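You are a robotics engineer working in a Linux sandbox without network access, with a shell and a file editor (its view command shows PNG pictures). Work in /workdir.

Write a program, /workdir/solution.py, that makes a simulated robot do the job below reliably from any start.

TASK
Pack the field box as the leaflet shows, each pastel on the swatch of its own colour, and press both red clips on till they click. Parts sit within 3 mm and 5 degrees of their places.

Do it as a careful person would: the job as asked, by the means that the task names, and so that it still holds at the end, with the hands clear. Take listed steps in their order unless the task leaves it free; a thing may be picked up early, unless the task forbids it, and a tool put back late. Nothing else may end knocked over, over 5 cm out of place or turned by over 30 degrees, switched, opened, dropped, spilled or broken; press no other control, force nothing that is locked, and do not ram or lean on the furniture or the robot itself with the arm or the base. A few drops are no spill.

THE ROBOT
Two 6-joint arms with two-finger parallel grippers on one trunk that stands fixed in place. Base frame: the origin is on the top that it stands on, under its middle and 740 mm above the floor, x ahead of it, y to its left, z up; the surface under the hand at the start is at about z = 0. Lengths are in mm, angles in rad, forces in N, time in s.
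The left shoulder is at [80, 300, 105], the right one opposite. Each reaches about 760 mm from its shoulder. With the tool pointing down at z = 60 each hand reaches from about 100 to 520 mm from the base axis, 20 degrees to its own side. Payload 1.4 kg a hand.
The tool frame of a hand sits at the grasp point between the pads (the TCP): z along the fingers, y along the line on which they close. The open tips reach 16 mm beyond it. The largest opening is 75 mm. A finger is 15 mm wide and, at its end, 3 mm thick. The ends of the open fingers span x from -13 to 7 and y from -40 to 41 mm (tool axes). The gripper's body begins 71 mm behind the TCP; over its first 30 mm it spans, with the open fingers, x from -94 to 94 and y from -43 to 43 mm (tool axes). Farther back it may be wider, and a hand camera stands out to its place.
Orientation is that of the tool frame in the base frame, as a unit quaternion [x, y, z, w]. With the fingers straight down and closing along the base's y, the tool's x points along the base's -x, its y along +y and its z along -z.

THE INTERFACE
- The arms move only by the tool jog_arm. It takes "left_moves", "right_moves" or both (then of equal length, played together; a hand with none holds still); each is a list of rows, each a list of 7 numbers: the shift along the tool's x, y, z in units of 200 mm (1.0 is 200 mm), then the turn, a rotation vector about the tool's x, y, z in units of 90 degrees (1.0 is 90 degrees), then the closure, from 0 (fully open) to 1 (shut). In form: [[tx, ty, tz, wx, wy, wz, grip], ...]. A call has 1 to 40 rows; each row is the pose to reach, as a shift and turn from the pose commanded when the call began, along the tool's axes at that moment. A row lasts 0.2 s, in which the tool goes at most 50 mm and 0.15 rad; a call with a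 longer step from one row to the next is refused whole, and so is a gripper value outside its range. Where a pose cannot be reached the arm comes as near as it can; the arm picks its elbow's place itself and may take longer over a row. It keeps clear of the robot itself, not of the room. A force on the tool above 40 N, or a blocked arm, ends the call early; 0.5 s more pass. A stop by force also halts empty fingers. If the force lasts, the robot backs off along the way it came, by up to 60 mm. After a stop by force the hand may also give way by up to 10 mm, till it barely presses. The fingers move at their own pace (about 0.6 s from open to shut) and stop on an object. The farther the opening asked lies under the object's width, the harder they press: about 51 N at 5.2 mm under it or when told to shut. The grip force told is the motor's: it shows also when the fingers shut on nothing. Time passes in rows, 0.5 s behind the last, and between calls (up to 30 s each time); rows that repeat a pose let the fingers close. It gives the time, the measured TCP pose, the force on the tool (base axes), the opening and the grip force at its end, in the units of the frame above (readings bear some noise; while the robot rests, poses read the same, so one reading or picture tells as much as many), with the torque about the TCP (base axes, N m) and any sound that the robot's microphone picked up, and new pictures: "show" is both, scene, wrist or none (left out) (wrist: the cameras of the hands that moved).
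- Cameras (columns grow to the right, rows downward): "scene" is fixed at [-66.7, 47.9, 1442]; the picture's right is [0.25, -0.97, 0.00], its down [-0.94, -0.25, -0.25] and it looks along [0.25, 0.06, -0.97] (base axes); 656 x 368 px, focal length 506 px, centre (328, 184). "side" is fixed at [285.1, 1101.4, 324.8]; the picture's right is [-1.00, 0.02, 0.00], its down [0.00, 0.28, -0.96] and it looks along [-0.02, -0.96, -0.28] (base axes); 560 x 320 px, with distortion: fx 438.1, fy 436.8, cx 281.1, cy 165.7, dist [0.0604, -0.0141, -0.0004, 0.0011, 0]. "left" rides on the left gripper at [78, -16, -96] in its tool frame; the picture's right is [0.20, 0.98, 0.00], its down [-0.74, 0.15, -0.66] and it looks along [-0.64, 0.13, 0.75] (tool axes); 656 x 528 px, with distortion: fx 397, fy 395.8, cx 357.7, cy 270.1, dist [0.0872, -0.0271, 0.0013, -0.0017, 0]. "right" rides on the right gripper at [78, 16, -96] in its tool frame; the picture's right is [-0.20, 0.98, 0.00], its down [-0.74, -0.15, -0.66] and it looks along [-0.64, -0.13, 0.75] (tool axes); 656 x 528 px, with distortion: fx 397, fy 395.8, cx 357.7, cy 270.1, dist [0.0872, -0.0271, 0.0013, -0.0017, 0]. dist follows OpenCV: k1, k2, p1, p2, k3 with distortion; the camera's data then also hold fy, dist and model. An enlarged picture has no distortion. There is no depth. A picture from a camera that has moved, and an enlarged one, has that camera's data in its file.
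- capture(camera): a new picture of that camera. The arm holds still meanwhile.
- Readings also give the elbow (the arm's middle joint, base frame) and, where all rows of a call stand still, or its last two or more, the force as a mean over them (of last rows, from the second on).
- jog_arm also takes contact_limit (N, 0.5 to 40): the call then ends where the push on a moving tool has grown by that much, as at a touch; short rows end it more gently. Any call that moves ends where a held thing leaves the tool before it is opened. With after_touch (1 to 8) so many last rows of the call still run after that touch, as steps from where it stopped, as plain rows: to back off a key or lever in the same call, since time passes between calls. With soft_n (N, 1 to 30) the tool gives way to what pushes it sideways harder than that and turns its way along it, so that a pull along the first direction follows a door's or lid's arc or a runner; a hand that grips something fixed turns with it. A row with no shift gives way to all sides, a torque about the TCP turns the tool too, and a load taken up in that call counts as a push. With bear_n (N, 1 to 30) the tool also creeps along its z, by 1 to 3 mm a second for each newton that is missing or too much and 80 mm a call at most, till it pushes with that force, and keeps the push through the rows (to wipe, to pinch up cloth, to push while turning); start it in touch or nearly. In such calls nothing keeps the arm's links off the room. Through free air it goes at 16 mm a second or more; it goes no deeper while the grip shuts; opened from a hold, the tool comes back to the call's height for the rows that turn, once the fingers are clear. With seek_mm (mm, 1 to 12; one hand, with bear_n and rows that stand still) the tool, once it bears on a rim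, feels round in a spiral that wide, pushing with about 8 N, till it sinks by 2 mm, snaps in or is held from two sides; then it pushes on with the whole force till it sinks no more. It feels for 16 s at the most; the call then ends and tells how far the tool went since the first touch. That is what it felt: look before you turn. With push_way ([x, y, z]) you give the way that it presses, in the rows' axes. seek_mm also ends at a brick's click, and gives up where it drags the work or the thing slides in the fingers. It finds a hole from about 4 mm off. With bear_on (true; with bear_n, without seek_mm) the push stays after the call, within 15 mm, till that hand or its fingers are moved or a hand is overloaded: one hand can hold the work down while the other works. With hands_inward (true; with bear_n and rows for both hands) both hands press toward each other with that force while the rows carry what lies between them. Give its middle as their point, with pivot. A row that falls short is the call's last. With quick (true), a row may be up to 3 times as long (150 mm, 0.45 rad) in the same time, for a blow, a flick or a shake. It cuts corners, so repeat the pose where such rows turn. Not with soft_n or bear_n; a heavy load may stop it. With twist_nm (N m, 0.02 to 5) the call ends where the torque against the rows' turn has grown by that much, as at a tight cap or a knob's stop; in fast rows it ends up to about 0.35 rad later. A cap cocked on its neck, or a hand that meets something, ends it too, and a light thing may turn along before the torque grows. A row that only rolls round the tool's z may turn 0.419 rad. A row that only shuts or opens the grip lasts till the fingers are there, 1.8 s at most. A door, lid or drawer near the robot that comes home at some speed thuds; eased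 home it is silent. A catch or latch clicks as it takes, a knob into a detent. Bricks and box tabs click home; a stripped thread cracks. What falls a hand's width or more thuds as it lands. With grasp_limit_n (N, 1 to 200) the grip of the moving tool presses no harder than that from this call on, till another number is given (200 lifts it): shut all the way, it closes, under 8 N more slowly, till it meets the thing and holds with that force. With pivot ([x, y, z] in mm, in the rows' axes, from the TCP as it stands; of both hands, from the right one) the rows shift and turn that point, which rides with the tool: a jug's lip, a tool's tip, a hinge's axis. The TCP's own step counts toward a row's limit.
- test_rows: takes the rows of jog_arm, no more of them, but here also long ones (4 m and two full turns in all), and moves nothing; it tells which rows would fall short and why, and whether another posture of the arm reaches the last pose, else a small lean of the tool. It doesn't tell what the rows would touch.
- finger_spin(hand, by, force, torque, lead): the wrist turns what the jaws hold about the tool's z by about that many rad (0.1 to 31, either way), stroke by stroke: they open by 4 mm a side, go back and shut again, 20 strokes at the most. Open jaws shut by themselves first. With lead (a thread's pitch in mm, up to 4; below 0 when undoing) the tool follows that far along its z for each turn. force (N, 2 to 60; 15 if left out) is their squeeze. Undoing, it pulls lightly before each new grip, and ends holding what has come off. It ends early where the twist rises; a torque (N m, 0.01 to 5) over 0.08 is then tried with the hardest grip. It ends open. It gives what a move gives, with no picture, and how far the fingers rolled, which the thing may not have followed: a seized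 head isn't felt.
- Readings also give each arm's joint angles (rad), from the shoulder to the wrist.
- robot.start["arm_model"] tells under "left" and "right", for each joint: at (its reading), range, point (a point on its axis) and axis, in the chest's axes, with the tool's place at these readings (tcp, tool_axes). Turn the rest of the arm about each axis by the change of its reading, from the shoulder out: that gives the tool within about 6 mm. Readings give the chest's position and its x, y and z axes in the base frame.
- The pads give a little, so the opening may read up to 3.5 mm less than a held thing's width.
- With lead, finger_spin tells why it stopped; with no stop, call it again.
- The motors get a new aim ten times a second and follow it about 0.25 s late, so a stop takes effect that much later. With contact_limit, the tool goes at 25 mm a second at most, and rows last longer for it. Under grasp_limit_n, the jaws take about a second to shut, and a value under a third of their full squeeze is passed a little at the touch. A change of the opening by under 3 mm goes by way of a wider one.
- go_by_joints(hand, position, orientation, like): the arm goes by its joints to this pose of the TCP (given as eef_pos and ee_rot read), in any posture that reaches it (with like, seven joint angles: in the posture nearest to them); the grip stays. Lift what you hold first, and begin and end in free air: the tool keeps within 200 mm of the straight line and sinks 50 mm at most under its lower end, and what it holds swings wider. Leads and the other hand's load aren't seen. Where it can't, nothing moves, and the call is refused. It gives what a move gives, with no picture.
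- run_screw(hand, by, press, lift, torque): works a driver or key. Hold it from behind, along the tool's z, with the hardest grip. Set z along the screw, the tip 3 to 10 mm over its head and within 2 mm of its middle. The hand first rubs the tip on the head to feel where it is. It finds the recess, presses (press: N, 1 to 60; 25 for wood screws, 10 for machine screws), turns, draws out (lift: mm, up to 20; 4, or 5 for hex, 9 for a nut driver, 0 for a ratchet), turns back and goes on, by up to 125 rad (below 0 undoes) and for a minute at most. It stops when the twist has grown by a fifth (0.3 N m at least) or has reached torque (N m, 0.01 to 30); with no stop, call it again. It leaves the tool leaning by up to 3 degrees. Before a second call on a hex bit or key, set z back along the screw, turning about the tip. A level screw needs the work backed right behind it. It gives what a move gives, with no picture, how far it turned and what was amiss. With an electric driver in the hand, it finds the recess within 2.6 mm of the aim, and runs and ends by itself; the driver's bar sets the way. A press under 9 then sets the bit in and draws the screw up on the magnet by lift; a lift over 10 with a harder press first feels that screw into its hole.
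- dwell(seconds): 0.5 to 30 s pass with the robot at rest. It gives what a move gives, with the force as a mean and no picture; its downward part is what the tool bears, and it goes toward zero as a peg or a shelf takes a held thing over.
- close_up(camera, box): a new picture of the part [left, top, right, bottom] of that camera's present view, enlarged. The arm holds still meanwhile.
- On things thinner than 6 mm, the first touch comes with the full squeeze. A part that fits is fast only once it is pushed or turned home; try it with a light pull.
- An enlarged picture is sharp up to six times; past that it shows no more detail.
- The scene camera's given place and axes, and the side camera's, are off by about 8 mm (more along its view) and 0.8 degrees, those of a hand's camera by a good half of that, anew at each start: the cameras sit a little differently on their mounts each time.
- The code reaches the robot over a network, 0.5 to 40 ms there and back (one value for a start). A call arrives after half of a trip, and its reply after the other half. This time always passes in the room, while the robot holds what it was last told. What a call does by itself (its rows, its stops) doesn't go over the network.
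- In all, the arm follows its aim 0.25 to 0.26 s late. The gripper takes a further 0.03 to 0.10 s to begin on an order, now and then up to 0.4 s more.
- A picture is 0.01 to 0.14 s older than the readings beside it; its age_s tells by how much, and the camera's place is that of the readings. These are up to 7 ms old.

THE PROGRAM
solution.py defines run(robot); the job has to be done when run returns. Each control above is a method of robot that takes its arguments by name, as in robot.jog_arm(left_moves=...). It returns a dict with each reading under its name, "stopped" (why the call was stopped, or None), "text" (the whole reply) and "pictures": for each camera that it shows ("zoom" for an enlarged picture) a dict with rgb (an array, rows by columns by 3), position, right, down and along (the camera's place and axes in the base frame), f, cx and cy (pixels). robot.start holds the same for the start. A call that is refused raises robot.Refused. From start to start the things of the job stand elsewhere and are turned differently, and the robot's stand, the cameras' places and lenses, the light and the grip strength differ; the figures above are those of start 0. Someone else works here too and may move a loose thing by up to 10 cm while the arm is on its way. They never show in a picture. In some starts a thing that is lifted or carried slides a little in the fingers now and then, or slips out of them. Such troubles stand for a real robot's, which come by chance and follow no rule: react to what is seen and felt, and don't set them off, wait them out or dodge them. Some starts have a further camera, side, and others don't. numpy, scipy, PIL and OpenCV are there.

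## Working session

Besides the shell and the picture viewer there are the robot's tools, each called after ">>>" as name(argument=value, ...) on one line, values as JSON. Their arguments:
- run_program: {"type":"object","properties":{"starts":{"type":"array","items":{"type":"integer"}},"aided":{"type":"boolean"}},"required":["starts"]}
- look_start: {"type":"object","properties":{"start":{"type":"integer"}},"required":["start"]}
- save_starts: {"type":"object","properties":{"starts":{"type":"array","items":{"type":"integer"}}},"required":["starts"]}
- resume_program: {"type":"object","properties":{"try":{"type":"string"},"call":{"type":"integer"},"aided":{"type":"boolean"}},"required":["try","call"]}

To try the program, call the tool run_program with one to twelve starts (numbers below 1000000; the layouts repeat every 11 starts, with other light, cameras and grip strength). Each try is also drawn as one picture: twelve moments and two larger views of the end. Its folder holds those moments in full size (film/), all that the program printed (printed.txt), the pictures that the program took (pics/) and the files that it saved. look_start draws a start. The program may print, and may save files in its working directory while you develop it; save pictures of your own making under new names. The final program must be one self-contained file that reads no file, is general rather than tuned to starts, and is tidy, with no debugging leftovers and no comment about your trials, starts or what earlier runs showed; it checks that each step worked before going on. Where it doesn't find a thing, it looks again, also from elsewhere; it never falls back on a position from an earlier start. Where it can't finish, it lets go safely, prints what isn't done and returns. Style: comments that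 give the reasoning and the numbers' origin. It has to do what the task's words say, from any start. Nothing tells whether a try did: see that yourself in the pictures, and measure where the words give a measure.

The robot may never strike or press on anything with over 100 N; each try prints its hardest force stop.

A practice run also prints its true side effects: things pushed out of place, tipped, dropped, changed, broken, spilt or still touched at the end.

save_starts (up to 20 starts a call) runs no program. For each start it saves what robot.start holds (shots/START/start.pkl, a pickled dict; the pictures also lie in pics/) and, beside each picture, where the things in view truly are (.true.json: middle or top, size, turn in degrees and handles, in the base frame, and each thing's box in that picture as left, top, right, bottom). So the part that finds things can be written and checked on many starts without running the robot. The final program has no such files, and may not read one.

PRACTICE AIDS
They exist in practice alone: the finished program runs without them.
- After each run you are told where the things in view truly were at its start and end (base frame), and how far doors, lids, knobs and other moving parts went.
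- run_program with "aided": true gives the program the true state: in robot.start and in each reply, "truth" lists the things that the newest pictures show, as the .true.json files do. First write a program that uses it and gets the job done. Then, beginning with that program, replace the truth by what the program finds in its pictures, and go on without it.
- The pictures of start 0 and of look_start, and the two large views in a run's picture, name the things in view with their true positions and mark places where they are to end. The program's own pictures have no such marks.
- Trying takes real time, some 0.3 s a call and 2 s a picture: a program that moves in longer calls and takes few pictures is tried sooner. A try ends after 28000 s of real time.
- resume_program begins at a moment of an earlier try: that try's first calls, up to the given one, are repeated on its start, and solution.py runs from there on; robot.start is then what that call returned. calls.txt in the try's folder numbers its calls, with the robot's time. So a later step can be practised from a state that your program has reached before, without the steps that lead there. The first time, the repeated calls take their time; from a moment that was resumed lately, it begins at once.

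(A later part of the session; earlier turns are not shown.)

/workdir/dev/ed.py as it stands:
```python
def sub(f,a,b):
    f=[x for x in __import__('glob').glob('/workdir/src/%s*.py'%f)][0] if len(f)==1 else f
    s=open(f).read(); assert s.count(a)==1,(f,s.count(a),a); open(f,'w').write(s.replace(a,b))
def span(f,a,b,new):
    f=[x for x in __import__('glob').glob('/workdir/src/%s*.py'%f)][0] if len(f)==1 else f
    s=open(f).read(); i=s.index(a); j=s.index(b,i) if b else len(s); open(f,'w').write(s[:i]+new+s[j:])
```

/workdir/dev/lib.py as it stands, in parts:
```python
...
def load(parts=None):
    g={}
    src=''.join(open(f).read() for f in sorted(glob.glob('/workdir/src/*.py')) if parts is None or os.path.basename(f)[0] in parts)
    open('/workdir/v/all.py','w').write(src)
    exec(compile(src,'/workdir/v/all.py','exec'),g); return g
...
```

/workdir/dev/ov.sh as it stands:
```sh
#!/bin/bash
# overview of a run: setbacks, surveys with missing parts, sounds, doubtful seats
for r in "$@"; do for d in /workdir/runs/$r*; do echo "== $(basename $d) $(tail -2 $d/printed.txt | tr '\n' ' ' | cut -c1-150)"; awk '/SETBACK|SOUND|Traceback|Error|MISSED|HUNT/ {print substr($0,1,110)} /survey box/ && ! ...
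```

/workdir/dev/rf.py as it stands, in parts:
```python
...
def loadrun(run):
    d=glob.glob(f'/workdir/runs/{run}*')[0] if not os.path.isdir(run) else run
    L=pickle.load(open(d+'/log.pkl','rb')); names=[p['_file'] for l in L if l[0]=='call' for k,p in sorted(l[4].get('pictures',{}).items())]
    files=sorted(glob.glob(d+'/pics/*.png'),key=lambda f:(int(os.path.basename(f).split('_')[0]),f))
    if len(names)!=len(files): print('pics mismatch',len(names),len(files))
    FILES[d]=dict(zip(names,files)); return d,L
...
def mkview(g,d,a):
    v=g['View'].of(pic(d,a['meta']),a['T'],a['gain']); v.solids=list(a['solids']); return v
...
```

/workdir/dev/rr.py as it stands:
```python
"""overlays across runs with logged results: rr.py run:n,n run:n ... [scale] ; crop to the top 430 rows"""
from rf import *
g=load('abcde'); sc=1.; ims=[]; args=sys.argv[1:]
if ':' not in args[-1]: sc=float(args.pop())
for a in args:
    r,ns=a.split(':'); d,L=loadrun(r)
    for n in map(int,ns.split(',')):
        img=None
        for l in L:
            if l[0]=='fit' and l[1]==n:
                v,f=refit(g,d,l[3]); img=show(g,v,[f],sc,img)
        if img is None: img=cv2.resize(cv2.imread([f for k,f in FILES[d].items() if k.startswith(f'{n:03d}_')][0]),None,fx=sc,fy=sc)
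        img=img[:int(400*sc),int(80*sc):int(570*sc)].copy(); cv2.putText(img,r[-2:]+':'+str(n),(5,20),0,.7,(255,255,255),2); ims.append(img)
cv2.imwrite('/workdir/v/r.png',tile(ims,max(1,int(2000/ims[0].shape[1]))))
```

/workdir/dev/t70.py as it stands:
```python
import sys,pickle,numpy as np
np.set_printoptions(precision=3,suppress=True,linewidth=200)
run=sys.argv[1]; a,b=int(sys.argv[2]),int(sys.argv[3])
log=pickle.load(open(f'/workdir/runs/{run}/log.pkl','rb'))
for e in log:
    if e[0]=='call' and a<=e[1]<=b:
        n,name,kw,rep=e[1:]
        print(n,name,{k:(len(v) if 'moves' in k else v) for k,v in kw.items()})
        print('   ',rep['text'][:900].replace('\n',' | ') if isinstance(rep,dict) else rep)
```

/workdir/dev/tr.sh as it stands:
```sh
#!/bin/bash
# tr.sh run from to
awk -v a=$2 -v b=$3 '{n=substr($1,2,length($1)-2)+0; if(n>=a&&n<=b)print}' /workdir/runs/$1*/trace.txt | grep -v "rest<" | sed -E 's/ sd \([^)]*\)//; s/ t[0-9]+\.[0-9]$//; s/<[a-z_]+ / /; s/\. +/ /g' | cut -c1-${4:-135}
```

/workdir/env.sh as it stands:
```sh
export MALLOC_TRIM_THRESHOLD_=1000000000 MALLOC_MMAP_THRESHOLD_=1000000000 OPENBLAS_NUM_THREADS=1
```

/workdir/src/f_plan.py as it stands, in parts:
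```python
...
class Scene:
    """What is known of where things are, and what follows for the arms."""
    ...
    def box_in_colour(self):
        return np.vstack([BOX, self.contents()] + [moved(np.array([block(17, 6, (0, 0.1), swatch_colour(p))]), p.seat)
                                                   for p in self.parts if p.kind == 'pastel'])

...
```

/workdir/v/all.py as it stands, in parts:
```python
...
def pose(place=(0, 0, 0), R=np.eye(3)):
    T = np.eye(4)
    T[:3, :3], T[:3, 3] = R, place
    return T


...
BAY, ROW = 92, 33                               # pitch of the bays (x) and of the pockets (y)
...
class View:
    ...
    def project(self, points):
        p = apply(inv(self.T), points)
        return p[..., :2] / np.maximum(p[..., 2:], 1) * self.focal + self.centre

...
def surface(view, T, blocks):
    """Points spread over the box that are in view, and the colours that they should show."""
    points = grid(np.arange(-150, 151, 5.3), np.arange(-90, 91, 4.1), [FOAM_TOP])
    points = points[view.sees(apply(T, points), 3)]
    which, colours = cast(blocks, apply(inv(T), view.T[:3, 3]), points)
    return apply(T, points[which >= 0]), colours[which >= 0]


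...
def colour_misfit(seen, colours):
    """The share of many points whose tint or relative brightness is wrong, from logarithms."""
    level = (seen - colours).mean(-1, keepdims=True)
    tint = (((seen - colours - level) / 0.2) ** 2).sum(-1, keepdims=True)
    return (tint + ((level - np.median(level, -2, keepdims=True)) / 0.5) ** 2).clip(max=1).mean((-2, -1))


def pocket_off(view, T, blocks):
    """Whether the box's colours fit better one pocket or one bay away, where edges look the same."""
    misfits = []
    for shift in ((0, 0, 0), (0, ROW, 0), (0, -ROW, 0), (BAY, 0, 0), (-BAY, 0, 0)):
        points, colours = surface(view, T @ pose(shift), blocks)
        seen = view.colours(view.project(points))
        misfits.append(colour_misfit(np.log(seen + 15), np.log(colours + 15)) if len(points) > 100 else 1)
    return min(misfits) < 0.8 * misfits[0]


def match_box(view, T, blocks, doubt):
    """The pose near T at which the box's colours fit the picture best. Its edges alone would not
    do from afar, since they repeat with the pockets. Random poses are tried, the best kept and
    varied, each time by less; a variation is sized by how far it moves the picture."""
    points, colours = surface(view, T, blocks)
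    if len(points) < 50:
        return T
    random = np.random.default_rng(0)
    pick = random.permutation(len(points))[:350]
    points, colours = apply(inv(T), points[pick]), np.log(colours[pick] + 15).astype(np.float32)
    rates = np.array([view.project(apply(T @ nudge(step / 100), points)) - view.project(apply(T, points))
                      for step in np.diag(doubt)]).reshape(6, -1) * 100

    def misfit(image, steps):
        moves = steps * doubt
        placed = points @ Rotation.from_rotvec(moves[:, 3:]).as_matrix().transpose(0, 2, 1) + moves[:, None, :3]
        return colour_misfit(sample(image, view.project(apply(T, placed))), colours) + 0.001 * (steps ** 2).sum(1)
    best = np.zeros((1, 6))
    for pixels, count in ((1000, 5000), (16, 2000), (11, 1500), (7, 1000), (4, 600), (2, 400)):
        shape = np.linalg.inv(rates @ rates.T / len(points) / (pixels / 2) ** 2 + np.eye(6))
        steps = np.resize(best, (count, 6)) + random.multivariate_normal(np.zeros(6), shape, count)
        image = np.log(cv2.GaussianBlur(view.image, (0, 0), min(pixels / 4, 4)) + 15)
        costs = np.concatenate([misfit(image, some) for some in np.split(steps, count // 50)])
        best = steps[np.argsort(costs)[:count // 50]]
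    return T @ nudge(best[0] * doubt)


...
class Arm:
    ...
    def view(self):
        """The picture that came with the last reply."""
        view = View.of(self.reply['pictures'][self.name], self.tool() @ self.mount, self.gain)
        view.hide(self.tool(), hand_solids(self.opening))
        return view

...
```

```bash
cd /workdir/dev; ./tr.sh 031_start61 28 110 150 | cut -c1-150
```

```text
[28] r calibrate n20 at [218 -13 118.] err (0.4 0.1 -0.4 | 0.1 -0.0 -0.3) F [-0 1 -0.] w75.2 t100
[28]   fit calibrate sup 0.83 n1551 d (0.2 0.2 -0.5 | 0.1 0.5 0.2)
[28] offsets [ 1 0.4 -1 -1.2  0.4 -1.3] [ 0.7  1.4 -1.3 -3.6  0.4 -1.7] box [307.4 206.1   8.5] [ -0.4   0.5 -88.7]
[29] offsets [ 0.9  0.5 -0.6 -1.6  0.4 -1.3] [ 0.7  1.4 -1.4 -3.3  0.5 -1.6] box [307.3 205.8   6.6] [ -0.4   0.5 -88.8]
[29] offsets [ 1.1 -0.1 -0.4 -1.7  0.5 -1.4] [ 0.9  1.3 -1.5 -3.3  0 -1.5] box [308.2 206.5   8 ] [ -0 0 -88.7]
[29]     res l [-0.81 -0.04  1.75  1.43  0.21  1.04] (-0.3 0.8 0.4 | -0.1 0.0 0.0)
[29]     res l [-0.39  0.04  1.66  1.44 -0.21 -1.04] (0.1 -0.7 -0.4 | -0.1 -0.2 -0.1)
[29]     res l [ 0.37 -0.28  1.96  1.47 -0.21 -1.03] (-0.9 0.1 -1.4 | -0.1 0.3 -0.1)
[29]     res l [-1.21 -0.46  2.08  1.19  0.23  0.56] (-0.3 -0.2 1.0 | -0.3 -0.4 0.1)
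[29]     res l [-0.29 -0.55  2.14  1.2  -0.08  0.82] (0.3 -0.2 0.5 | -0.2 -0.1 -0.3)
[29]     res r [ 1.09  0.25  1.45  1.09  0.02 -0.46] (-0.8 0.7 -0.5 | 0.0 0.2 0.2)
[29]     res r [ 0.92  0.72  0.81  1.29  0.26 -0.93] (0.1 -1.5 -1.3 | 0.0 0.2 -0.0)
[29]     res r [ 1.23  0.72  0.81  1.29 -0.26  0.93] (1.5 -0.0 1.4 | -0.0 0.1 0.1)
[29]     res r [ 1.06 -0.09  1.97  0.91  0.2   1 ] (0.5 1.2 0.1 | -0.2 -0.2 -0.0)
[40] survey box [308.2 206.6   8.2] -88.7 missing []
[40] PACK divider 1
[41] CHOOSE divider 1 left at [446 298 8.] side 180 pitch 0 cost 0.0 open 20 room 4.5
[43] l approach n36 at [448 273 85.] err (0.7 0.6 -0.2 | -0.1 0.0 -0.1) F [ 1 -1 0.] w20.3 t139
[43]   fit sight sup 1.00 n63 d (0.0 0.0 -0.7 | 0.2 -0.0 -0.8)
[44] l close_in n10 at [445 273 58.] err (-1.8 0.2 -1.5 | 0.2 0.2 -0.0) F [-0 -0 1.] w20.3 t142
[44]   fit sight sup 1.00 n57 d (-0.0 -0.3 -0.5 | 0.2 0.0 -0.1)
[45] l close_in n12 at [447 273 38.] err (1.0 0.2 1.6 | -0.1 -0.3 0.0) F [2 0 1.] w20.3 t145
[47] l grip 30 at [446 273 37.] w5.4 f33
[48] l insert n24 at [283 253 101.] err (0.2 0.9 -0.7 | 0.2 0.1 0.1) F [-0 0 1.] w5.4 t153
[48]   fit fit_within sup 1.00 n63 d (0.4 -0.1 0.6 | 0.1 -1.3 0.1)
[48]   fit see_box sup 0.83 n1102 d (-0.7 -1.2 0.0 | 0.1 0.1 -0.1)
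[48]   fit see_box sup 0.82 n1101 d (-0.7 -1.2 3.9 | 0.2 0.1 -0.1)
[48]   fit see_box sup 0.82 n1102 d (-0.7 -1.2 -0.1 | 0.2 0.1 -0.1)
[48]   fit see_box sup 0.83 n1098 d (-0.7 -1.2 -4.0 | 0.2 0.1 -0.1)
[49] l lower n10 at [281 252 84.] err (-0.6 0.0 1.1 | -0.0 -0.2 -0.0) F [ 0 0 -0.] w5.4 t157
[49]   fit fit_within sup 1.00 n63 d (0.3 -0.1 0.7 | 0.1 -1.3 0.0)
[49]   fit see_box sup 0.85 n1026 d (-0.1 0.3 -0.3 | 0.2 0.2 -0.0)
[51] l lower n28 at [282 251 45.] err (0.1 -1.0 0.2 | -0.0 -0.1 -0.4) F [-1 0 1.] w5.4 t164
[51] LOWER divider 1 1.7 -1.1
[53] l grip None at [281 252 44.] w14.1 f0
[54] l rise n4 at [282 252 98.] err (0.6 -0.7 -4.0 | 0.0 0.4 -0.1) F [ 1 1 -2.] w14.1 t168
[55] l inspect n22 at [306 253 101.] err (0.1 -0.5 -0.7 | 0.1 0.3 -0.1) F [-1 -0 -0.] w75.2 t174
[55]   fit see_box sup 0.93 n1133 d (0.1 0.9 0.3 | -0.0 -0.4 0.1)
[55]   fit inspect sup 1.00 n116 d (0.4 0.2 0.9 | -0.3 0.0 0.1)
[55]   fit inspect sup 1.00 n116 d (0.5 0.4 0.9 | 0.1 0.4 0.2)
[55] SEATED divider 1 1.0
[55] PACK divider 2
[56] CHOOSE divider 2 left at [450 123 8.] side 0 pitch 0 cost 0.0 open 20 room 4.5
[57] l approach n20 at [450 146 85.] err (0.6 -0.7 -0.6 | -0.1 -0.1 0.0) F [-1 1 -0.] w20.0 t179
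[57]   fit sight sup 0.95 n57 d (0.0 0.8 -0.7 | -0.2 -0.3 -0.1)
[58] l close_in n10 at [449 146 61.] err (-1.2 -0.4 0.1 | 0.0 -0.0 -0.0) F [ 1 -0 -0.] w20.0 t181
[58]   fit sight sup 0.77 n69 d (0.4 -0.5 -0.3 | -0.0 -0.0 -0.1)
[59] l close_in n12 at [451 146 39.] err (0.9 0.2 0.5 | -0.0 -0.1 -0.0) F [ 0 -1 0.] w20.0 t184
[61] l grip 30 at [450 147 38.] w5.5 f34
[62] l insert n26 at [283 161 101.] err (-1.2 -0.1 -0.1 | -0.0 0.2 -0.1) F [-0 0 -1.] w5.5 t193
[62]   fit fit_within sup 0.89 n70 d (0.4 0.2 0.3 | -0.2 -1.8 0.1)
[62]   fit fit_within sup 0.93 n70 d (0.6 0.2 1.2 | -0.3 -3.5 -0.1)
[62]   fit fit_within sup 0.97 n63 d (-3.7 -0.0 0.3 | -0.4 0.1 -0.7)
[62]   fit fit_within sup 0.90 n70 d (-3.3 0.3 1.0 | -0.5 3.5 -0.4)
[62]   fit fit_within sup 0.83 n62 d (-0.3 0.4 0.2 | 0.1 -2.4 0.9)
[62]   fit fit_within sup 0.81 n60 d (-1.0 0.6 1.1 | -0.2 -2.0 0.6)
[62]   fit see_box sup 0.88 n1183 d (1.1 -1.4 0.6 | -0.0 0.1 -0.1)
[63] l lower n10 at [283 160 83.] err (0.0 0.8 -0.4 | 0.1 0.2 0.2) F [ 0 1 -0.] w5.5 t196
[63]   fit fit_within sup 0.89 n70 d (0.3 0.2 0.6 | -0.3 -1.7 0.1)
[63]   fit fit_within sup 0.94 n70 d (0.4 0.0 2.3 | -0.3 -3.6 -0.1)
[63]   fit fit_within sup 0.99 n70 d (-3.8 -0.1 0.3 | -0.3 3.0 -0.3)
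[63]   fit fit_within sup 0.99 n70 d (-3.3 0.2 1.6 | -0.7 3.2 -0.4)
[63]   fit fit_within sup 0.93 n59 d (-1.5 0.3 0.1 | 0.1 -2.3 0.8)
[63]   fit fit_within sup 0.93 n60 d (-1.5 0.6 1.4 | -0.2 -1.9 0.7)
[63]   fit see_box sup 0.90 n1074 d (-0.5 -0.8 0.3 | -0.2 0.1 -0.1)
[65] l lower n28 at [282 160 46.] err (0.4 -0.1 0.4 | 0.1 -0.1 0.1) F [-3 1 0.] w5.5 t203
[65] LOWER divider 2 0.5 -0.9
[67] l grip None at [283 159 46.] w14.3 f0
[68] l rise n4 at [282 159 100.] err (0.1 -0.6 -1.8 | 0.3 0.2 -0.0) F [-1 1 -0.] w14.3 t206
[69] l inspect n22 at [308 161 102.] err (0.9 0.0 0.1 | -0.1 0.1 -0.1) F [-0 -0 -1.] w74.8 t211
[69]   fit see_box sup 0.94 n755 d (0.2 2.1 -0.1 | 0.0 -0.6 0.1)
[69] SETBACK the box is not where it was
[78] survey box [308.1 206.5   8.8] -88.7 missing []
[78] PACK divider 2
[79] CHOOSE divider 2 left at [309 161 17.] side 0 pitch 0 cost 0.0 open 20 room 11.2
[81] l approach n42 at [285 159 87.] err (0.8 -0.8 1.3 | 0.0 -0.2 -0.0) F [ 0 -0 1.] w19.6 t243
[81]   fit sight sup 0.87 n59 d (-0.0 -0.6 0.1 | 0.0 0.0 -0.1)
[82] l close_in n9 at [283 159 69.] err (-1.1 -0.3 -0.6 | -0.0 0.0 -0.3) F [-0 0 -1.] w19.6 t245
[82]   fit sight sup 0.84 n57 d (-0.0 -0.2 -0.1 | 0.0 -0.0 -0.0)
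[83] l close_in n12 at [284 160 47.] err (-0.1 0.5 -0.6 | -0.0 0.1 0.1) F [ 0 -1 1.] w19.6 t248
[85] l grip 30 at [285 160 48.] w5.4 f34
[86] l insert n11 at [284 160 102.] err (-0.9 0.5 0.2 | 0.1 -0.1 0.1) F [-0 0 0.] w5.4 t254
[86]   fit fit_within sup 0.88 n63 d (-0.2 0.2 -0.3 | -0.1 -1.7 -0.1)
[86]   fit fit_within sup 0.92 n63 d (-0.0 0.1 -0.2 | -0.2 -2.7 -0.2)
[86]   fit fit_within sup 0.81 n63 d (-2.1 -0.2 -0.0 | -0.4 0.1 -0.8)
[86]   fit fit_within sup 0.80 n63 d (-1.8 0.1 1.2 | -0.9 0.8 -0.9)
[86]   fit fit_within sup 0.81 n59 d (-0.9 0.3 -0.3 | 0.2 -2.2 0.7)
[86]   fit fit_within sup 0.86 n59 d (-1.4 0.6 1.0 | -0.1 -1.8 0.6)
[86]   fit see_box sup 0.89 n1157 d (0.3 -1.5 -0.1 | -0.0 -0.0 -0.1)
[87] l lower n10 at [284 159 84.] err (-0.1 -0.1 -1.0 | 0.1 0.2 0.1) F [-0 1 -0.] w5.4 t257
[87]   fit fit_within sup 0.91 n63 d (-0.5 0.0 0.5 | -0.3 -1.5 -0.0)
[87]   fit see_box sup 0.89 n1060 d (-0.5 -0.6 -0.1 | -0.1 0.0 -0.1)
[89] l lower n28 at [285 160 49.] err (1.1 -0.1 2.6 | -0.3 -0.4 -0.2) F [-2 0 1.] w5.4 t264
[89] LOWER divider 2 1.4 1.9
[91] l grip None at [286 160 49.] w14.5 f0
[92] l rise n4 at [284 161 100.] err (0.0 1.1 -2.5 | -0.0 0.1 -0.2) F [-1 0 -2.] w14.5 t267
[93] l inspect n22 at [307 161 102.] err (0.2 0.0 0.4 | -0.2 0.0 -0.1) F [-0 -0 -0.] w74.8 t272
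[93]   fit see_box sup 0.94 n756 d (-0.8 2.0 -0.5 | 0.0 -0.5 0.2)
[93] SETBACK the box is not where it was
[103] survey box [308 206.7   8.6] -88.7 missing []
[103] PACK divider 2
[104] CHOOSE divider 2 left at [309 161 17.] side 0 pitch 0 cost 0.0 open 20 room 11.5
[106] l approach n42 at [285 160 85.] err (0.7 0.3 -0.1 | 0.2 -0.1 -0.0) F [ 0 1 -1.] w20.6 t314
[106]   fit sight sup 0.88 n60 d (0.0 0.2 0.2 | 0.0 0.0 -0.1)
[107] l close_in n9 at [284 160 71.] err (0.1 0.1 0.7 | -0.1 -0.1 0.0) F [ 1 0 -0.] w20.6 t316
[107]   fit sight sup 0.86 n58 d (-0.0 -0.5 0.0 | 0.1 -0.0 -0.1)
[108] l close_in n12 at [284 159 48.] err (0.0 -1.0 0.0 | 0.0 0.0 0.1) F [-0 1 -1.] w20.6 t320
[110] l grip 30 at [284 159 48.] w5.5 f33
```

```bash
cd /workdir/dev; ./ov.sh 031 | cut -c1-130; grep -h EDGE ../runs/031*/trace.txt
```

```text
== 031_start46 All is packed, and both clips have clicked. calls 451 real 1625 cpu 179 
[91] MISSED divider 1 2.5 24.7
[119] SETBACK the pink pastel is not where it was
[318] SEATED brown pastel 2.2
[347] MISSED white pastel 3.7 10.0
== 031_start49 All is packed, and both clips have clicked. calls 408 real 1378 cpu 135 
[107] MISSED orange pastel 2.8 8.5
== 031_start50 All is packed, and both clips have clicked. calls 437 real 1519 cpu 157 
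[64] MISSED divider 2 1.8 14.4
[229] SETBACK the left arm was stopped: stopped in row 7 (left hand): the held thing left the tool; the comman
[253] MISSED black pastel 1.4 6.6
[255] MISSED black pastel 0.9 7.0
[257] MISSED black pastel 1.3 6.8
[412] SOUND pop
== 031_start52 All is packed, and both clips have clicked. calls 560 real 1890 cpu 221 
[112] SETBACK the left arm was stopped: stopped in row 9 (left hand): the held thing left the tool; the comman
[210] SETBACK the right arm was stopped: out of reach
[241] SETBACK the left arm was stopped: stopped in row 9 (left hand): the held thing left the tool; the comman
[296] SETBACK the left arm was stopped: stopped in row 9 (left hand): the held thing left the tool; the comman
[352] MISSED black pastel 0.6 5.4
[409] SETBACK the left arm was stopped: stopped in row 9 (left hand): the held thing left the tool; the comman
== 031_start56 All is packed, and both clips have clicked. calls 441 real 1567 cpu 155 
[162] SETBACK the left arm was stopped: out of reach
[332] MISSED cover 2 7.9 9.6
[337] MISSED cover 2 0.4 11.3
[342] MISSED cover 2 7.9 9.6
== 031_start57 All is packed, and both clips have clicked. calls 451 real 1518 cpu 170 
[235] MISSED blue pastel 1.6 7.9
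[237] MISSED blue pastel 3.6 8.4
[269] MISSED green pastel 3.6 9.2
[271] MISSED green pastel 3.8 9.1
[402] SEATED cover 3 2.3
== 031_start58 All is packed, and both clips have clicked. calls 410 real 1423 cpu 137 
[228] MISSED black pastel 1.3 6.0
[231] MISSED black pastel 1.2 6.2
[233] MISSED black pastel 3.0 8.1
[264] SEATED brown pastel 2.0
== 031_start59 All is packed, and both clips have clicked. calls 395 real 1380 cpu 140 
== 031_start60 All is packed, and both clips have clicked. calls 421 real 1426 cpu 152 
[126] MISSED yellow pastel 2.0 8.1
[182] SETBACK the left arm was stopped: stopped in row 11 (left hand): the held thing left the tool; the comma
[266] SEATED brown pastel 2.0
== 031_start61 Not packed: divider 2, pink pastel, red pastel, orange pastel, yellow pastel, purple pastel, blue pastel, teal past
[69] SETBACK the box is not where it was
[93] SETBACK the box is not where it was
[118] SETBACK the box is not where it was
[143] SETBACK the box is not where it was
[170] SETBACK the box is not where it was
[194] SETBACK the box is not where it was
[219] SETBACK the box is not where it was
[244] SETBACK the box is not where it was
== 031_start63 All is packed, and both clips have clicked. calls 491 real 1696 cpu 204 
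[181] SETBACK the right arm was stopped: stopped in row 10 (right hand): the arm was blocked; the commanded po
[198] SETBACK the right arm was stopped: out of reach
[254] MISSED blue pastel 0.3 5.6
[256] MISSED blue pastel 1.4 7.0
[258] MISSED blue pastel 1.6 5.5
== 031_start74 All is packed, and both clips have clicked. calls 495 real 1693 cpu 207 
[66] SETBACK the fingers missed the divider 2
[207] SETBACK the right arm was stopped: out of reach
[223] SETBACK the right arm was stopped: out of reach
[331] MISSED brown pastel 2.0 7.7
[210] EDGE right 1
[162] EDGE left 1
[198] EDGE right 1
[207] EDGE right 1
[223] EDGE right 1
```

```bash
cd /workdir/dev; . ../env.sh; cat > t74.py <<'E'
from rs import *
import re
def misfits(view,T,blocks):
    o=[]
    for shift in ((0, 0, 0), (0, ROW, 0), (0, -ROW, 0), (BAY, 0, 0), (-BAY, 0, 0)):
        points, colours = surface(view, T @ pose(shift), blocks)
        seen = view.colours(view.project(points))
        o.append((colour_misfit(np.log(seen + 15), np.log(colours + 15)) if len(points) > 100 else 1,len(points)))
    return o
def box_at(d,L,n):
    S=[l for l in L if l[0]=='state' and l[1]<=n][-1][2]
    j=Scene(); by={p.name:p for p in j.parts}; j.parts=[by[x[0]] for x in S['parts']]
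    for p,(nm,seat,packed) in zip(j.parts,S['parts']): p.packed=packed; p.seat=np.array(seat)
    return j
if __name__=='__main__':
  for arg in sys.argv[1:]:
    r,ns=arg.split(':'); d,L=loadrun(r)
    for n in map(int,ns.split(',')):
        a=[l for l in L if l[0]=='fit' and l[1]==n and 'see_box' in l[2]][0][3]
        v=mkview(g,d,a); j=box_at(d,L,n)
        print(r,n,' '.join('%.3f/%d'%m for m in misfits(v,a['out'],j.box_in_colour())))
E
python3 t74.py 031_start61:48,49,55,62,63,69,93; python3 rr.py 031_start61:55,69 1.3
```

```text
031_start61 48 0.350/1377 0.579/1450 0.480/1170 0.420/929 0.576/1470
031_start61 49 0.349/1289 0.627/1341 0.490/1109 0.406/870 0.550/1378
031_start61 55 0.394/1469 0.565/1498 0.604/1371 0.696/1754 0.422/817
031_start61 62 0.357/1470 0.550/1502 0.450/1230 0.640/1388 0.523/875
031_start61 63 0.375/1362 0.570/1357 0.464/1154 0.578/1265 0.476/758
031_start61 69 0.385/815 0.590/855 0.622/853 0.690/1467 0.269/365
031_start61 93 0.376/847 0.580/879 0.613/875 0.689/1469 0.266/358
```

View /workdir/v/r.png

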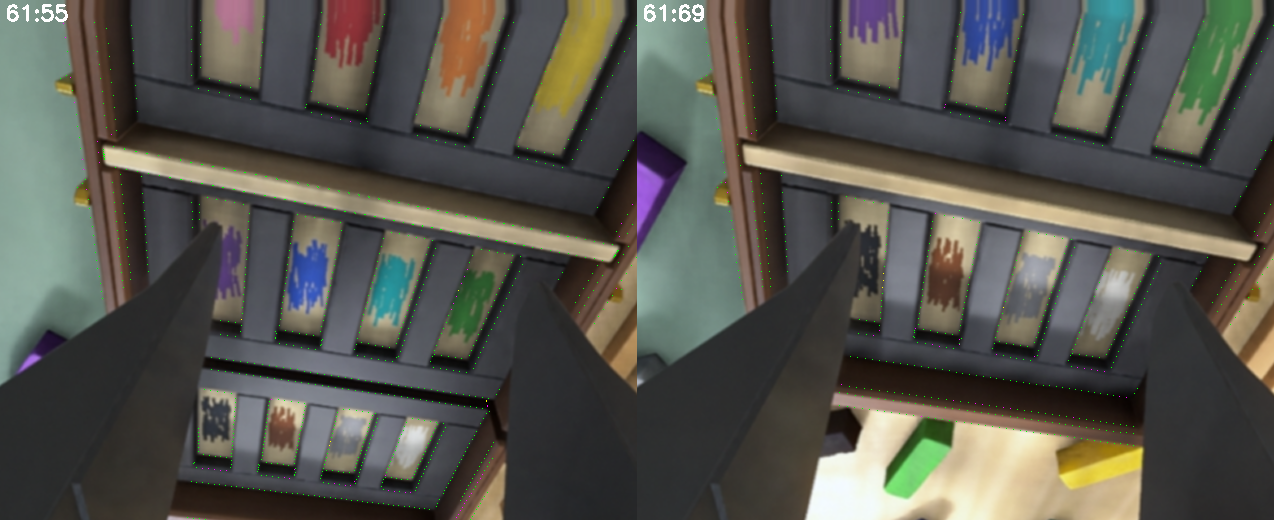

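```bash
cd /workdir/dev; . ../env.sh; cat > t75.py <<'E'
from t74 import *
out=[]
for d in sorted(glob.glob('/workdir/runs/03[01]*'))[int(sys.argv[1])::2]:
    d,L=loadrun(d); seen=set()
    for l in L:
        if l[0]=='fit' and 'see_box' in l[2] and l[1] not in seen and l[3]['support']>.55:
            n=l[1]; seen.add(n); j=box_at(d,L,n)
            if any(p.packed for p in j.parts if p.kind=='cover') or n%2: continue
            a=l[3]; v=mkview(g,d,a); B=j.box_in_colour()
            row=[misfits(v,a['out']@pose(s),B) for s in ((0,0,0),(0,ROW*(1 if n%4 else -1),0),(BAY*(1 if n%4 else -1),0,0))]
            out.append((d[-11:],n,np.array(row)))
pickle.dump(out,open(f'/workdir/v/po{sys.argv[1]}.pkl','wb'))
E
(python3 t75.py 0 & python3 t75.py 1; wait); cat > t76.py <<'E'
import pickle,numpy as np
np.set_printoptions(precision=2,suppress=True,linewidth=200)
O=sum((pickle.load(open(f'/workdir/v/po{k}.pkl','rb')) for k in (0,1)),[]); A=np.array([o[2] for o in O]); print(A.shape)
m,n=A[...,0],A[...,1]
def rep(name,r):
    print(name,'true: low',np.sort(r[:,0])[:6],'| pocket off: pct',np.percentile(r[:,1],[50,90,97,100]),'| bay off',np.percentile(r[:,2],[50,90,97,100]))
rep('old',m[...,1:].min(-1)/m[...,0])
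for neutral in (.5,.6,.7):
    n0=n[...,:1]; e=np.where(n<n0,(m*n+neutral*(n0-n))/np.maximum(n0,1),m)
    rep('pad%.1f'%neutral,e[...,1:].min(-1)/e[...,0])
E
python3 t76.py
cat > t77.py <<'E'
import re,glob,collections,numpy as np
np.set_printoptions(precision=2,suppress=True,linewidth=200)
S=collections.defaultdict(list)
for f in glob.glob('/workdir/runs/0[23][0169]*/trace.txt'):
    if '/02' in f and '/026' not in f and '/029' not in f: continue
    best={}
    for m in re.finditer(r'\[(\d+)\]   fit (\S+) sup (\S+)',open(f).read()):
        k=(m[2].split('<')[0],int(m[1])); best[k]=max(best.get(k,0),float(m[3]))
    for (w,n),s in best.items(): S[w].append((s,f.split('/')[-2][:3]+f.split('/')[-2][-2:]+':%d'%n))
for w,v in S.items(): v.sort(); print(w,len(v),' '.join('%.2f@%s'%x for x in v[:14]),'p5 %.2f'%v[len(v)//20][0])
E
python3 t77.py
```

```text
(780, 3, 5, 2)
old true: low [0.68 0.69 0.7  0.72 0.81 0.81] | pocket off: pct [0.61 0.76 0.86 1.  ] | bay off [0.63 0.86 0.97 1.45]
pad0.5 true: low [0.95 0.95 0.97 0.98 0.98 0.99] | pocket off: pct [0.62 0.76 0.86 1.  ] | bay off [0.64 0.86 0.97 1.45]
pad0.6 true: low [1.01 1.01 1.02 1.03 1.03 1.03] | pocket off: pct [0.63 0.76 0.86 1.  ] | bay off [0.66 0.87 0.97 1.45]
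pad0.7 true: low [1.05 1.06 1.06 1.06 1.06 1.06] | pocket off: pct [0.64 0.77 0.86 1.  ] | bay off [0.67 0.87 0.97 1.45]
calibrate 324 0.27@02644:24 0.34@02636:22 0.69@02635:23 0.69@03157:24 0.70@02635:22 0.70@03053:27 0.70@03160:18 0.71@02635:24 0.71@03050:18 0.71@03051:25 0.71@03053:28 0.71@03055:25 0.71@03157:22 0.71@03161:20 p5 0.72
sight 1735 0.00@02641:204 0.00@03048:73 0.00@03055:198 0.08@03146:119 0.43@02643:233 0.44@02641:60 0.44@02643:246 0.59@02638:52 0.60@03054:59 0.61@02635:233 0.61@03049:244 0.61@03052:61 0.62@02640:307 0.62@03158:320 p5 0.74
fit_within 2512 0.36@03174:328 0.40@03053:259 0.40@03156:258 0.41@03152:365 0.42@03045:224 0.43@03056:329 0.45@03160:260 0.47@03056:327 0.47@03150:137 0.48@03056:332 0.48@03160:105 0.48@03160:261 0.50@03056:330 0.51@03050:181 p5 0.66
see_box 2869 0.06@02643:117 0.07@02643:109 0.07@02643:125 0.07@02643:133 0.07@02643:89 0.22@02643:82 0.24@02643:75 0.54@03156:334 0.54@03156:337 0.55@03156:330 0.55@03156:341 0.56@03046:395 0.57@03156:335 0.57@03156:336 p5 0.71
inspect 556 0.66@02636:300 0.68@02636:316 0.69@02640:212 0.69@03157:312 0.72@02633:266 0.72@03047:249 0.73@03050:317 0.73@03053:252 0.73@03159:252 0.73@03160:360 0.74@03048:397 0.74@03054:273 0.74@03055:291 0.74@03146:318 p5 0.77
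spot 6 0.16@02635:107 0.36@02635:128 0.36@02635:169 0.44@02635:105 0.85@02635:40 1.00@02635:39 p5 0.16
```

```bash
cd /workdir/dev; . ../env.sh; cat > p4.py <<'E'
from ed import *
span('d',"def pocket_off","def match_box",'''def pocket_off(view, T, blocks):
    """Whether the box's colours fit better one pocket or one bay away, where edges look the same.
    What a shift takes out of view counts like a wrong match, of which some 60 % misfits."""
    misfits, counts = [], []
    for shift in ((0, 0, 0), (0, ROW, 0), (0, -ROW, 0), (BAY, 0, 0), (-BAY, 0, 0)):
        points, colours = surface(view, T @ pose(shift), blocks)
        seen = view.colours(view.project(points))
        misfits.append(colour_misfit(np.log(seen + 15), np.log(colours + 15)) if len(points) > 100 else 1)
        counts.append(len(points) + 1)
    shares = (np.array(counts) / counts[0]).clip(max=1)
    return (shares * misfits + (1 - shares) * 0.6).min() < 0.88 * misfits[0]


''')
E
PYTHONPATH=. python3 p4.py; ./tr.sh 031_start63 172 200 160; python3 t70.py 031_start63 180 180 | sed -E 's/left_eef.*right_eef_pos/right_eef_pos/' | cut -c1-900;  ./tr.sh 031_start74 58 82 160 | grep -v fit_within
```

```text
[172] l lower n20 at [336 303 44.] err (0.8 -0.1 1.6 | 0.2 -0.5 -0.0) F [-1 0 0.] w16.3 t510
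[172]   fit fit_within sup 0.82 n34 d (-0.7 -0.1 -0.3 | -0.1 -0.0 0.1)
[172]   fit fit_within sup 0.82 n34 d (-0.8 -0.1 -0.2 | -0.1 0.1 0.1)
[172]   fit see_box sup 0.75 n576 d (0.0 0.5 0.1 | -0.1 -0.2 0.2)
[172] LOWER yellow pastel 0.9 0.8
[174] l grip None at [336 303 44.] w25.2 f0
[175] l rise n3 at [335 304 87.] err (-0.1 0.3 -1.2 | 0.0 0.0 0.2) F [-0 0 -1.] w25.2 t513
[176] l inspect n22 at [336 304 89.] err (0.2 -0.2 0.5 | 0.2 -0.3 0.2) F [-1 -2 -2.] w75.0 t518
[176]   fit see_box sup 0.74 n587 d (0.0 -3.1 0.4 | 0.0 0.1 -0.6)
[176]   fit see_box sup 0.70 n589 d (-0.2 -2.5 3.0 | 0.5 0.7 -0.3)
[176]   fit see_box sup 0.70 n589 d (-0.2 -2.5 -0.9 | 0.4 0.7 -0.3)
[176]   fit see_box sup 0.74 n585 d (0.0 -3.1 -3.5 | 0.1 0.0 -0.6)
[176]   fit inspect sup 0.91 n50 d (0.7 0.5 0.4 | -0.1 0.1 -0.1)
[176]   fit inspect sup 0.99 n50 d (0.9 1.6 -0.9 | 1.2 -0.2 -0.4)
[176] SEATED yellow pastel 1.0
[176] PACK purple pastel
[178] CHOOSE purple pastel right at [  45 -152 0.] side 180 pitch 20 cost 7.7 open 25 room 2.1
[181] SETBACK the right arm was stopped: stopped in row 10 (right hand): the arm was blocked; the commanded pose is now the measured one
[181] r approach n32 at [  84 -153 90.] err (57.5 -2.3 3.9 | -0.4 -0.1 -21.2) F [-1 0 0.] w25.2 t537
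[189] survey box [290.3 208.2   8.2] -87.3 missing []
[189] PACK purple pastel
[190] CHOOSE purple pastel right at [  45 -152 0.] side 180 pitch 20 cost 7.7 open 25 room 2.1
[192] r approach n32 at [  24 -149 86.] err (-1.7 1.1 0.2 | 0.4 0.4 0.2) F [0 0 1.] w25.2 t576
[192]   fit sight sup 0.96 n67 d (-6.4 6.8 3.2 | -0.5 0.4 0.5)
[193] r close_in n10 at [  20 -143 44.] err (-0.8 0.1 0.5 | -0.2 -0.3 -0.0) F [-1 1 0.] w25.2 t578
[193]   fit sight sup 0.90 n59 d (-0.8 0.4 1.6 | 0.1 0.3 0.1)
[194] r close_in n11 at [  22 -143 29.] err (1.5 -0.4 -0.2 | -0.1 -0.2 -0.2) F [ 0 -0 -0.] w25.2 t581
[196] r grip 15 at [  22 -142 29.] w16.3 f11
[198] SETBACK the right arm was stopped: out of reach
[198] r set_down n23 at [  47 -138 94.] err (-186.0 -163.2 -0.0 | 0.5 1.0 -16.3) F [ 1 -1 1.] w16.3 t587
[198] EDGE right 1
180 jog_arm {'right_moves': 21, 'show': 'wrist'}
    time_s: 535.9 | right_eef_pos: [88.4, -162.7, 88.9] | right_ee_rot: [0.951, -0.253, 0.167, 0.057] | right_contact_force: [-0.5, -0.2, 0.0] | right_moment: [-0.03, -0.03, 0.02] | right_grip_width: 25.2 | right_gripper_force: 0.0 | right_joint angles: [1.855, -0.175, 0.0, 2.243, 1.351, 1.796, -0.735] | right_elbow: [67.7, -324.4, 365.0] | right joints allow a turn about the tool's z of: [0.0, -1.222] | the right forearm leant on something, up to 10 N | chest position: [0.2, 0.1, 105.0] | chest axes: [[1.0, 0.0, 0.0], [0.0, 1.0, 0.0], [0.0, 0.0, 1.0]] | stops so far: 1 | stopped in row 10 (right hand): the arm was blocked; the
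[58] l rise n4 at [263 255 99.] err (1.2 0.9 -1.7 | 0.1 0.1 -0.2) F [ 0 -0 -0.] w14.7 t179
[59] l inspect n22 at [287 255 102.] err (0.2 -0.4 0.7 | -0.1 -0.1 -0.1) F [ 1 -0 -0.] w75.0 t184
[59]   fit see_box sup 0.95 n1217 d (0.9 1.4 0.7 | -0.3 -0.6 -0.0)
[59]   fit inspect sup 1.00 n116 d (0.1 0.1 0.7 | -0.2 -0.1 -0.1)
[59]   fit inspect sup 1.00 n116 d (0.1 0.1 0.7 | -0.3 -0.6 0.1)
[59] SEATED divider 1 0.6
[59] PACK divider 2
[60] CHOOSE divider 2 left at [436 125 8.] side 0 pitch 0 cost 0.0 open 20 room 4.5
[61] l approach n19 at [434 150 86.] err (0.8 0.0 -0.6 | 0.3 0.1 0.1) F [-1 0 0.] w20.1 t189
[61]   fit sight sup 0.74 n91 d (-1.7 0.2 1.2 | -0.7 0.0 0.3)
[62] l close_in n10 at [433 152 62.] err (-0.5 -0.1 -0.2 | 0.1 -0.1 -0.2) F [-1 0 -1.] w20.1 t192
[62]   fit sight sup 0.59 n105 d (-0.2 -0.9 1.9 | -0.0 1.0 0.2)
[62]   fit sight sup 0.92 n132 d (-8.9 -2.5 14.2 | -0.3 6.9 0.8)
[63] l close_in n10 at [429 157 80.] err (-0.0 -0.1 0.8 | -0.4 -0.0 -0.0) F [-1 -1 -0.] w20.1 t195
[63]   fit sight sup 0.99 n103 d (-0.5 -0.0 1.9 | 0.2 1.1 0.2)
[64] l close_in n12 at [429 157 60.] err (0.2 0.1 0.6 | -0.0 -0.2 -0.1) F [ 0 -0 -1.] w20.1 t198
[66] l grip 30 at [429 157 60.] w0.0 f32
[66] SETBACK the fingers missed the divider 2
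[68] l grip None at [429 157 60.] w0.0 f32
[70] l grip None at [429 157 60.] w8.0 f0
[71] l rise n3 at [428 158 83.] err (-0.9 1.3 -4.3 | 0.4 0.4 0.1) F [ 1 -1 -1.] w8.0 t204
[80] survey box [290.3 208 7.9] -87.6 missing []
[80] PACK divider 2
[81] CHOOSE divider 2 left at [436 125 8.] side 180 pitch 10 cost 0.7 open 20 room 4.3
```

```bash
cd /workdir/dev; . ../env.sh; ./tr.sh 031_start56 318 362 140 | awk '!/fit_within/' | awk '{k=$1 $3} !(/see_box/ && k==p) {print} {p=k}'; python3 rr.py 031_start56:327,330,332,357 1.0
```

```text
[319] l grip None at [305 284 68.] w52.1 f0
[320] l rise n3 at [304 284 100.] err (-0.5 -0.7 -0.3 | -0.2 -0.2 -0.1) F [1 1 0.] w52.1 t901
[321] l inspect n9 at [306 285 101.] err (0.6 -0.2 0.6 | -0.0 -0.3 0.1) F [-0 -1 -1.] w75.2 t903
[321]   fit see_box sup 0.94 n246 d (-0.1 -0.5 -1.8 | 0.0 0.1 -0.1)
[321]   fit inspect sup 0.98 n235 d (-0.6 -0.7 -1.2 | -0.0 0.2 -0.0)
[321]   fit inspect sup 0.98 n236 d (-0.6 -0.7 -1.2 | -0.0 0.3 -0.0)
[321] SEATED cover 1 1.7
[321] PACK cover 2
[322] CHOOSE cover 2 left at [191 451 2.] side 90 pitch 0 cost 0.0 open 58 room 12.2
[323] l approach n23 at [189 450 104.] err (0.0 -0.9 -0.1 | -0.0 0.1 0.1) F [-1 0 0.] w57.4 t909
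[323]   fit sight sup 0.85 n286 d (-1.6 1.7 4.2 | 2.0 0.1 -0.2)
[324] l close_in n10 at [188 452 57.] err (0.1 0.0 -0.0 | -0.1 -0.1 -0.1) F [-0 0 1.] w57.4 t912
[324]   fit sight sup 0.82 n281 d (-0.2 0.2 0.5 | 0.0 -0.1 0.2)
[325] l close_in n12 at [188 453 37.] err (0.3 0.3 0.1 | -0.1 0.1 0.0) F [ 1 -0 -0.] w57.4 t914
[327] l grip 30 at [188 453 37.] w43.3 f28
[329] l insert n29 at [302 194 116.] err (-0.4 1.2 -1.4 | 0.1 0.2 -0.1) F [-0 -1 -1.] w43.3 t924
[329]   fit see_box sup 0.79 n347 d (0.3 -0.8 -2.2 | 0.0 0.4 -0.0)
[330] l lower n11 at [302 191 80.] err (-0.1 -0.5 0.9 | 0.0 -0.2 -0.1) F [-0 -0 0.] w43.3 t927
[330]   fit see_box sup 0.55 n327 d (4.7 0.2 -0.6 | -0.0 0.5 0.3)
[331] l lower n9 at [301 187 81.] err (-0.6 0.2 -0.2 | 0.3 0.1 0.2) F [ 1 0 -0.] w43.3 t930
[331]   fit see_box sup 0.58 n345 d (0.1 -0.0 -0.8 | -0.0 0.5 -0.1)
[332] l lower n12 at [301 185 75.] err (-0.7 -1.9 9.2 | -1.2 -0.3 -0.4) F [1 0 4.] w43.3 t933
[332]   fit see_box sup 0.72 n327 d (-4.4 1.1 -1.7 | 0.2 -0.3 -0.3)
[332] MISSED cover 2 7.9 9.6
[333] l lower n10 at [302 192 80.] err (-0.6 0.4 -0.4 | -0.1 0.3 -0.2) F [ 0 0 -1.] w43.3 t936
[333]   fit see_box sup 0.72 n342 d (-0.1 -1.1 -2.4 | 0.1 -0.1 0.1)
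[334] l lower n9 at [302 192 79.] err (0.3 0.1 -0.4 | -0.0 0.0 0.1) F [-0 0 -1.] w43.3 t938
[334]   fit see_box sup 0.54 n322 d (4.5 -0.0 -0.3 | -0.1 0.4 0.3)
[335] l lower n9 at [302 188 81.] err (-0.0 -0.2 -0.2 | 0.0 -0.1 0.2) F [-1 0 -1.] w43.3 t941
[335]   fit see_box sup 0.57 n347 d (-0.2 0.4 -0.5 | -0.0 0.5 0.0)
[336] l lower n9 at [302 187 81.] err (-0.0 -0.2 0.0 | -0.2 0.0 -0.1) F [ 0 -1 -1.] w43.3 t944
[336]   fit see_box sup 0.57 n344 d (0.2 0.3 -0.3 | -0.0 0.4 0.0)
[337] l lower n12 at [302 186 74.] err (-0.0 -1.0 8.2 | -1.1 -0.1 -0.4) F [1 1 5.] w43.3 t947
[337]   fit see_box sup 0.54 n341 d (0.1 0.1 -1.2 | -0.0 0.6 -0.2)
[337] MISSED cover 2 0.4 11.3
[338] l lower n9 at [304 188 80.] err (1.2 -0.0 0.4 | -0.0 -0.2 -0.2) F [-0 0 -0.] w43.3 t950
[338]   fit see_box sup 0.71 n323 d (-4.3 -0.2 -1.5 | 0.0 0.2 -0.2)
[339] l lower n9 at [301 192 81.] err (-1.0 -0.0 0.3 | 0.0 0.0 -0.0) F [ 0 1 -0.] w43.3 t952
[339]   fit see_box sup 0.74 n308 d (-0.2 -0.5 -1.6 | 0.0 0.2 -0.0)
[340] l lower n9 at [302 193 80.] err (0.0 0.7 -0.2 | 0.0 0.2 0.2) F [ 1 1 -0.] w43.3 t955
[340]   fit see_box sup 0.74 n368 d (0.5 0.8 -1.8 | 0.1 -0.2 -0.0)
[341] l lower n9 at [302 190 80.] err (-0.6 -0.8 -0.5 | 0.2 0.1 -0.1) F [-0 0 -0.] w43.3 t958
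[341]   fit see_box sup 0.55 n323 d (4.4 -1.3 -0.7 | -0.1 0.5 0.2)
[342] l lower n12 at [302 185 75.] err (0.2 -3.1 9.7 | -1.4 -0.8 -0.3) F [-1 2 5.] w43.3 t961
[342]   fit see_box sup 0.57 n328 d (-5.0 1.6 -1.6 | 0.2 -0.1 -0.2)
[342] MISSED cover 2 7.9 9.6
[345] l set_down n43 at [145 69 117.] err (-0.7 -0.9 -0.2 | -0.2 0.2 0.1) F [-0 0 -0.] w43.3 t979
[346] l set_down n10 at [146 69 31.] err (0.1 -1.0 5.3 | -0.6 -0.2 0.2) F [ 0 -0 4.] w43.3 t982
[348] l grip None at [146 68 30.] w52.0 f0
[349] l rise n5 at [147 71 102.] err (0.8 1.6 -0.8 | -0.1 -0.1 0.2) F [-1 -0 -2.] w52.0 t985
[350] CHOOSE cover 2 left at [145 70 0.] side 90 pitch 0 cost 0.0 open 58 room 19.0
[351] l approach n9 at [147 71 103.] err (1.2 0.5 0.0 | -0.4 -0.2 -0.0) F [-1 0 -1.] w58.1 t988
[351]   fit sight sup 0.89 n287 d (-0.5 -0.6 1.1 | 0.3 0.4 0.3)
[352] l close_in n11 at [146 70 54.] err (-0.7 -0.1 1.5 | -0.0 0.1 0.1) F [0 1 0.] w58.1 t991
[352]   fit sight sup 0.94 n282 d (-0.4 1.0 0.2 | 0.2 0.1 -0.2)
[353] l close_in n12 at [146 69 30.] err (0.3 -0.6 -0.5 | 0.3 -0.1 0.1) F [ 1 0 -0.] w58.1 t994
[355] l grip 30 at [147 68 30.] w43.2 f30
[357] l insert n44 at [302 192 116.] err (-0.9 1.0 -0.4 | 0.1 0.0 -0.3) F [-0 -0 0.] w43.2 t1007
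[357]   fit see_box sup 0.80 n354 d (-0.4 -0.9 -1.4 | 0.0 0.4 0.0)
[358] l lower n11 at [302 192 77.] err (0.6 0.4 -1.4 | 0.2 0.2 0.0) F [-1 0 0.] w43.2 t1010
[358]   fit see_box sup 0.55 n353 d (5.5 0.3 -0.9 | -0.0 0.5 0.3)
[359] l lower n12 at [301 191 67.] err (0.1 -0.8 3.0 | -0.1 -0.4 0.0) F [-0 0 2.] w43.2 t1014
[359]   fit see_box sup 0.74 n383 d (0.0 0.2 -2.2 | 0.1 -0.1 0.2)
[359] LOWER cover 2 0.6 3.6
[361] l grip None at [301 191 67.] w52.7 f0
[362] l rise n3 at [301 192 103.] err (-0.3 0.3 0.1 | -0.1 -0.3 0.1) F [-0 0 -2.] w52.7 t1017Traceback (most recent call last):
  File "/workdir/dev/rr.py", line 12, in <module>
    if img is None: img=cv2.resize(cv2.imread([f for k,f in FILES[d].items() if k.startswith(f'{n:03d}_')][0]),None,fx=sc,fy=sc)
                                              ~~~~~~~~~~~~~~~~~~~~~~~~~~~~~~~~~~~~~~~~~~~~~~~~~~~~~~~~~~~~^^^
IndexError: list index out of range
```

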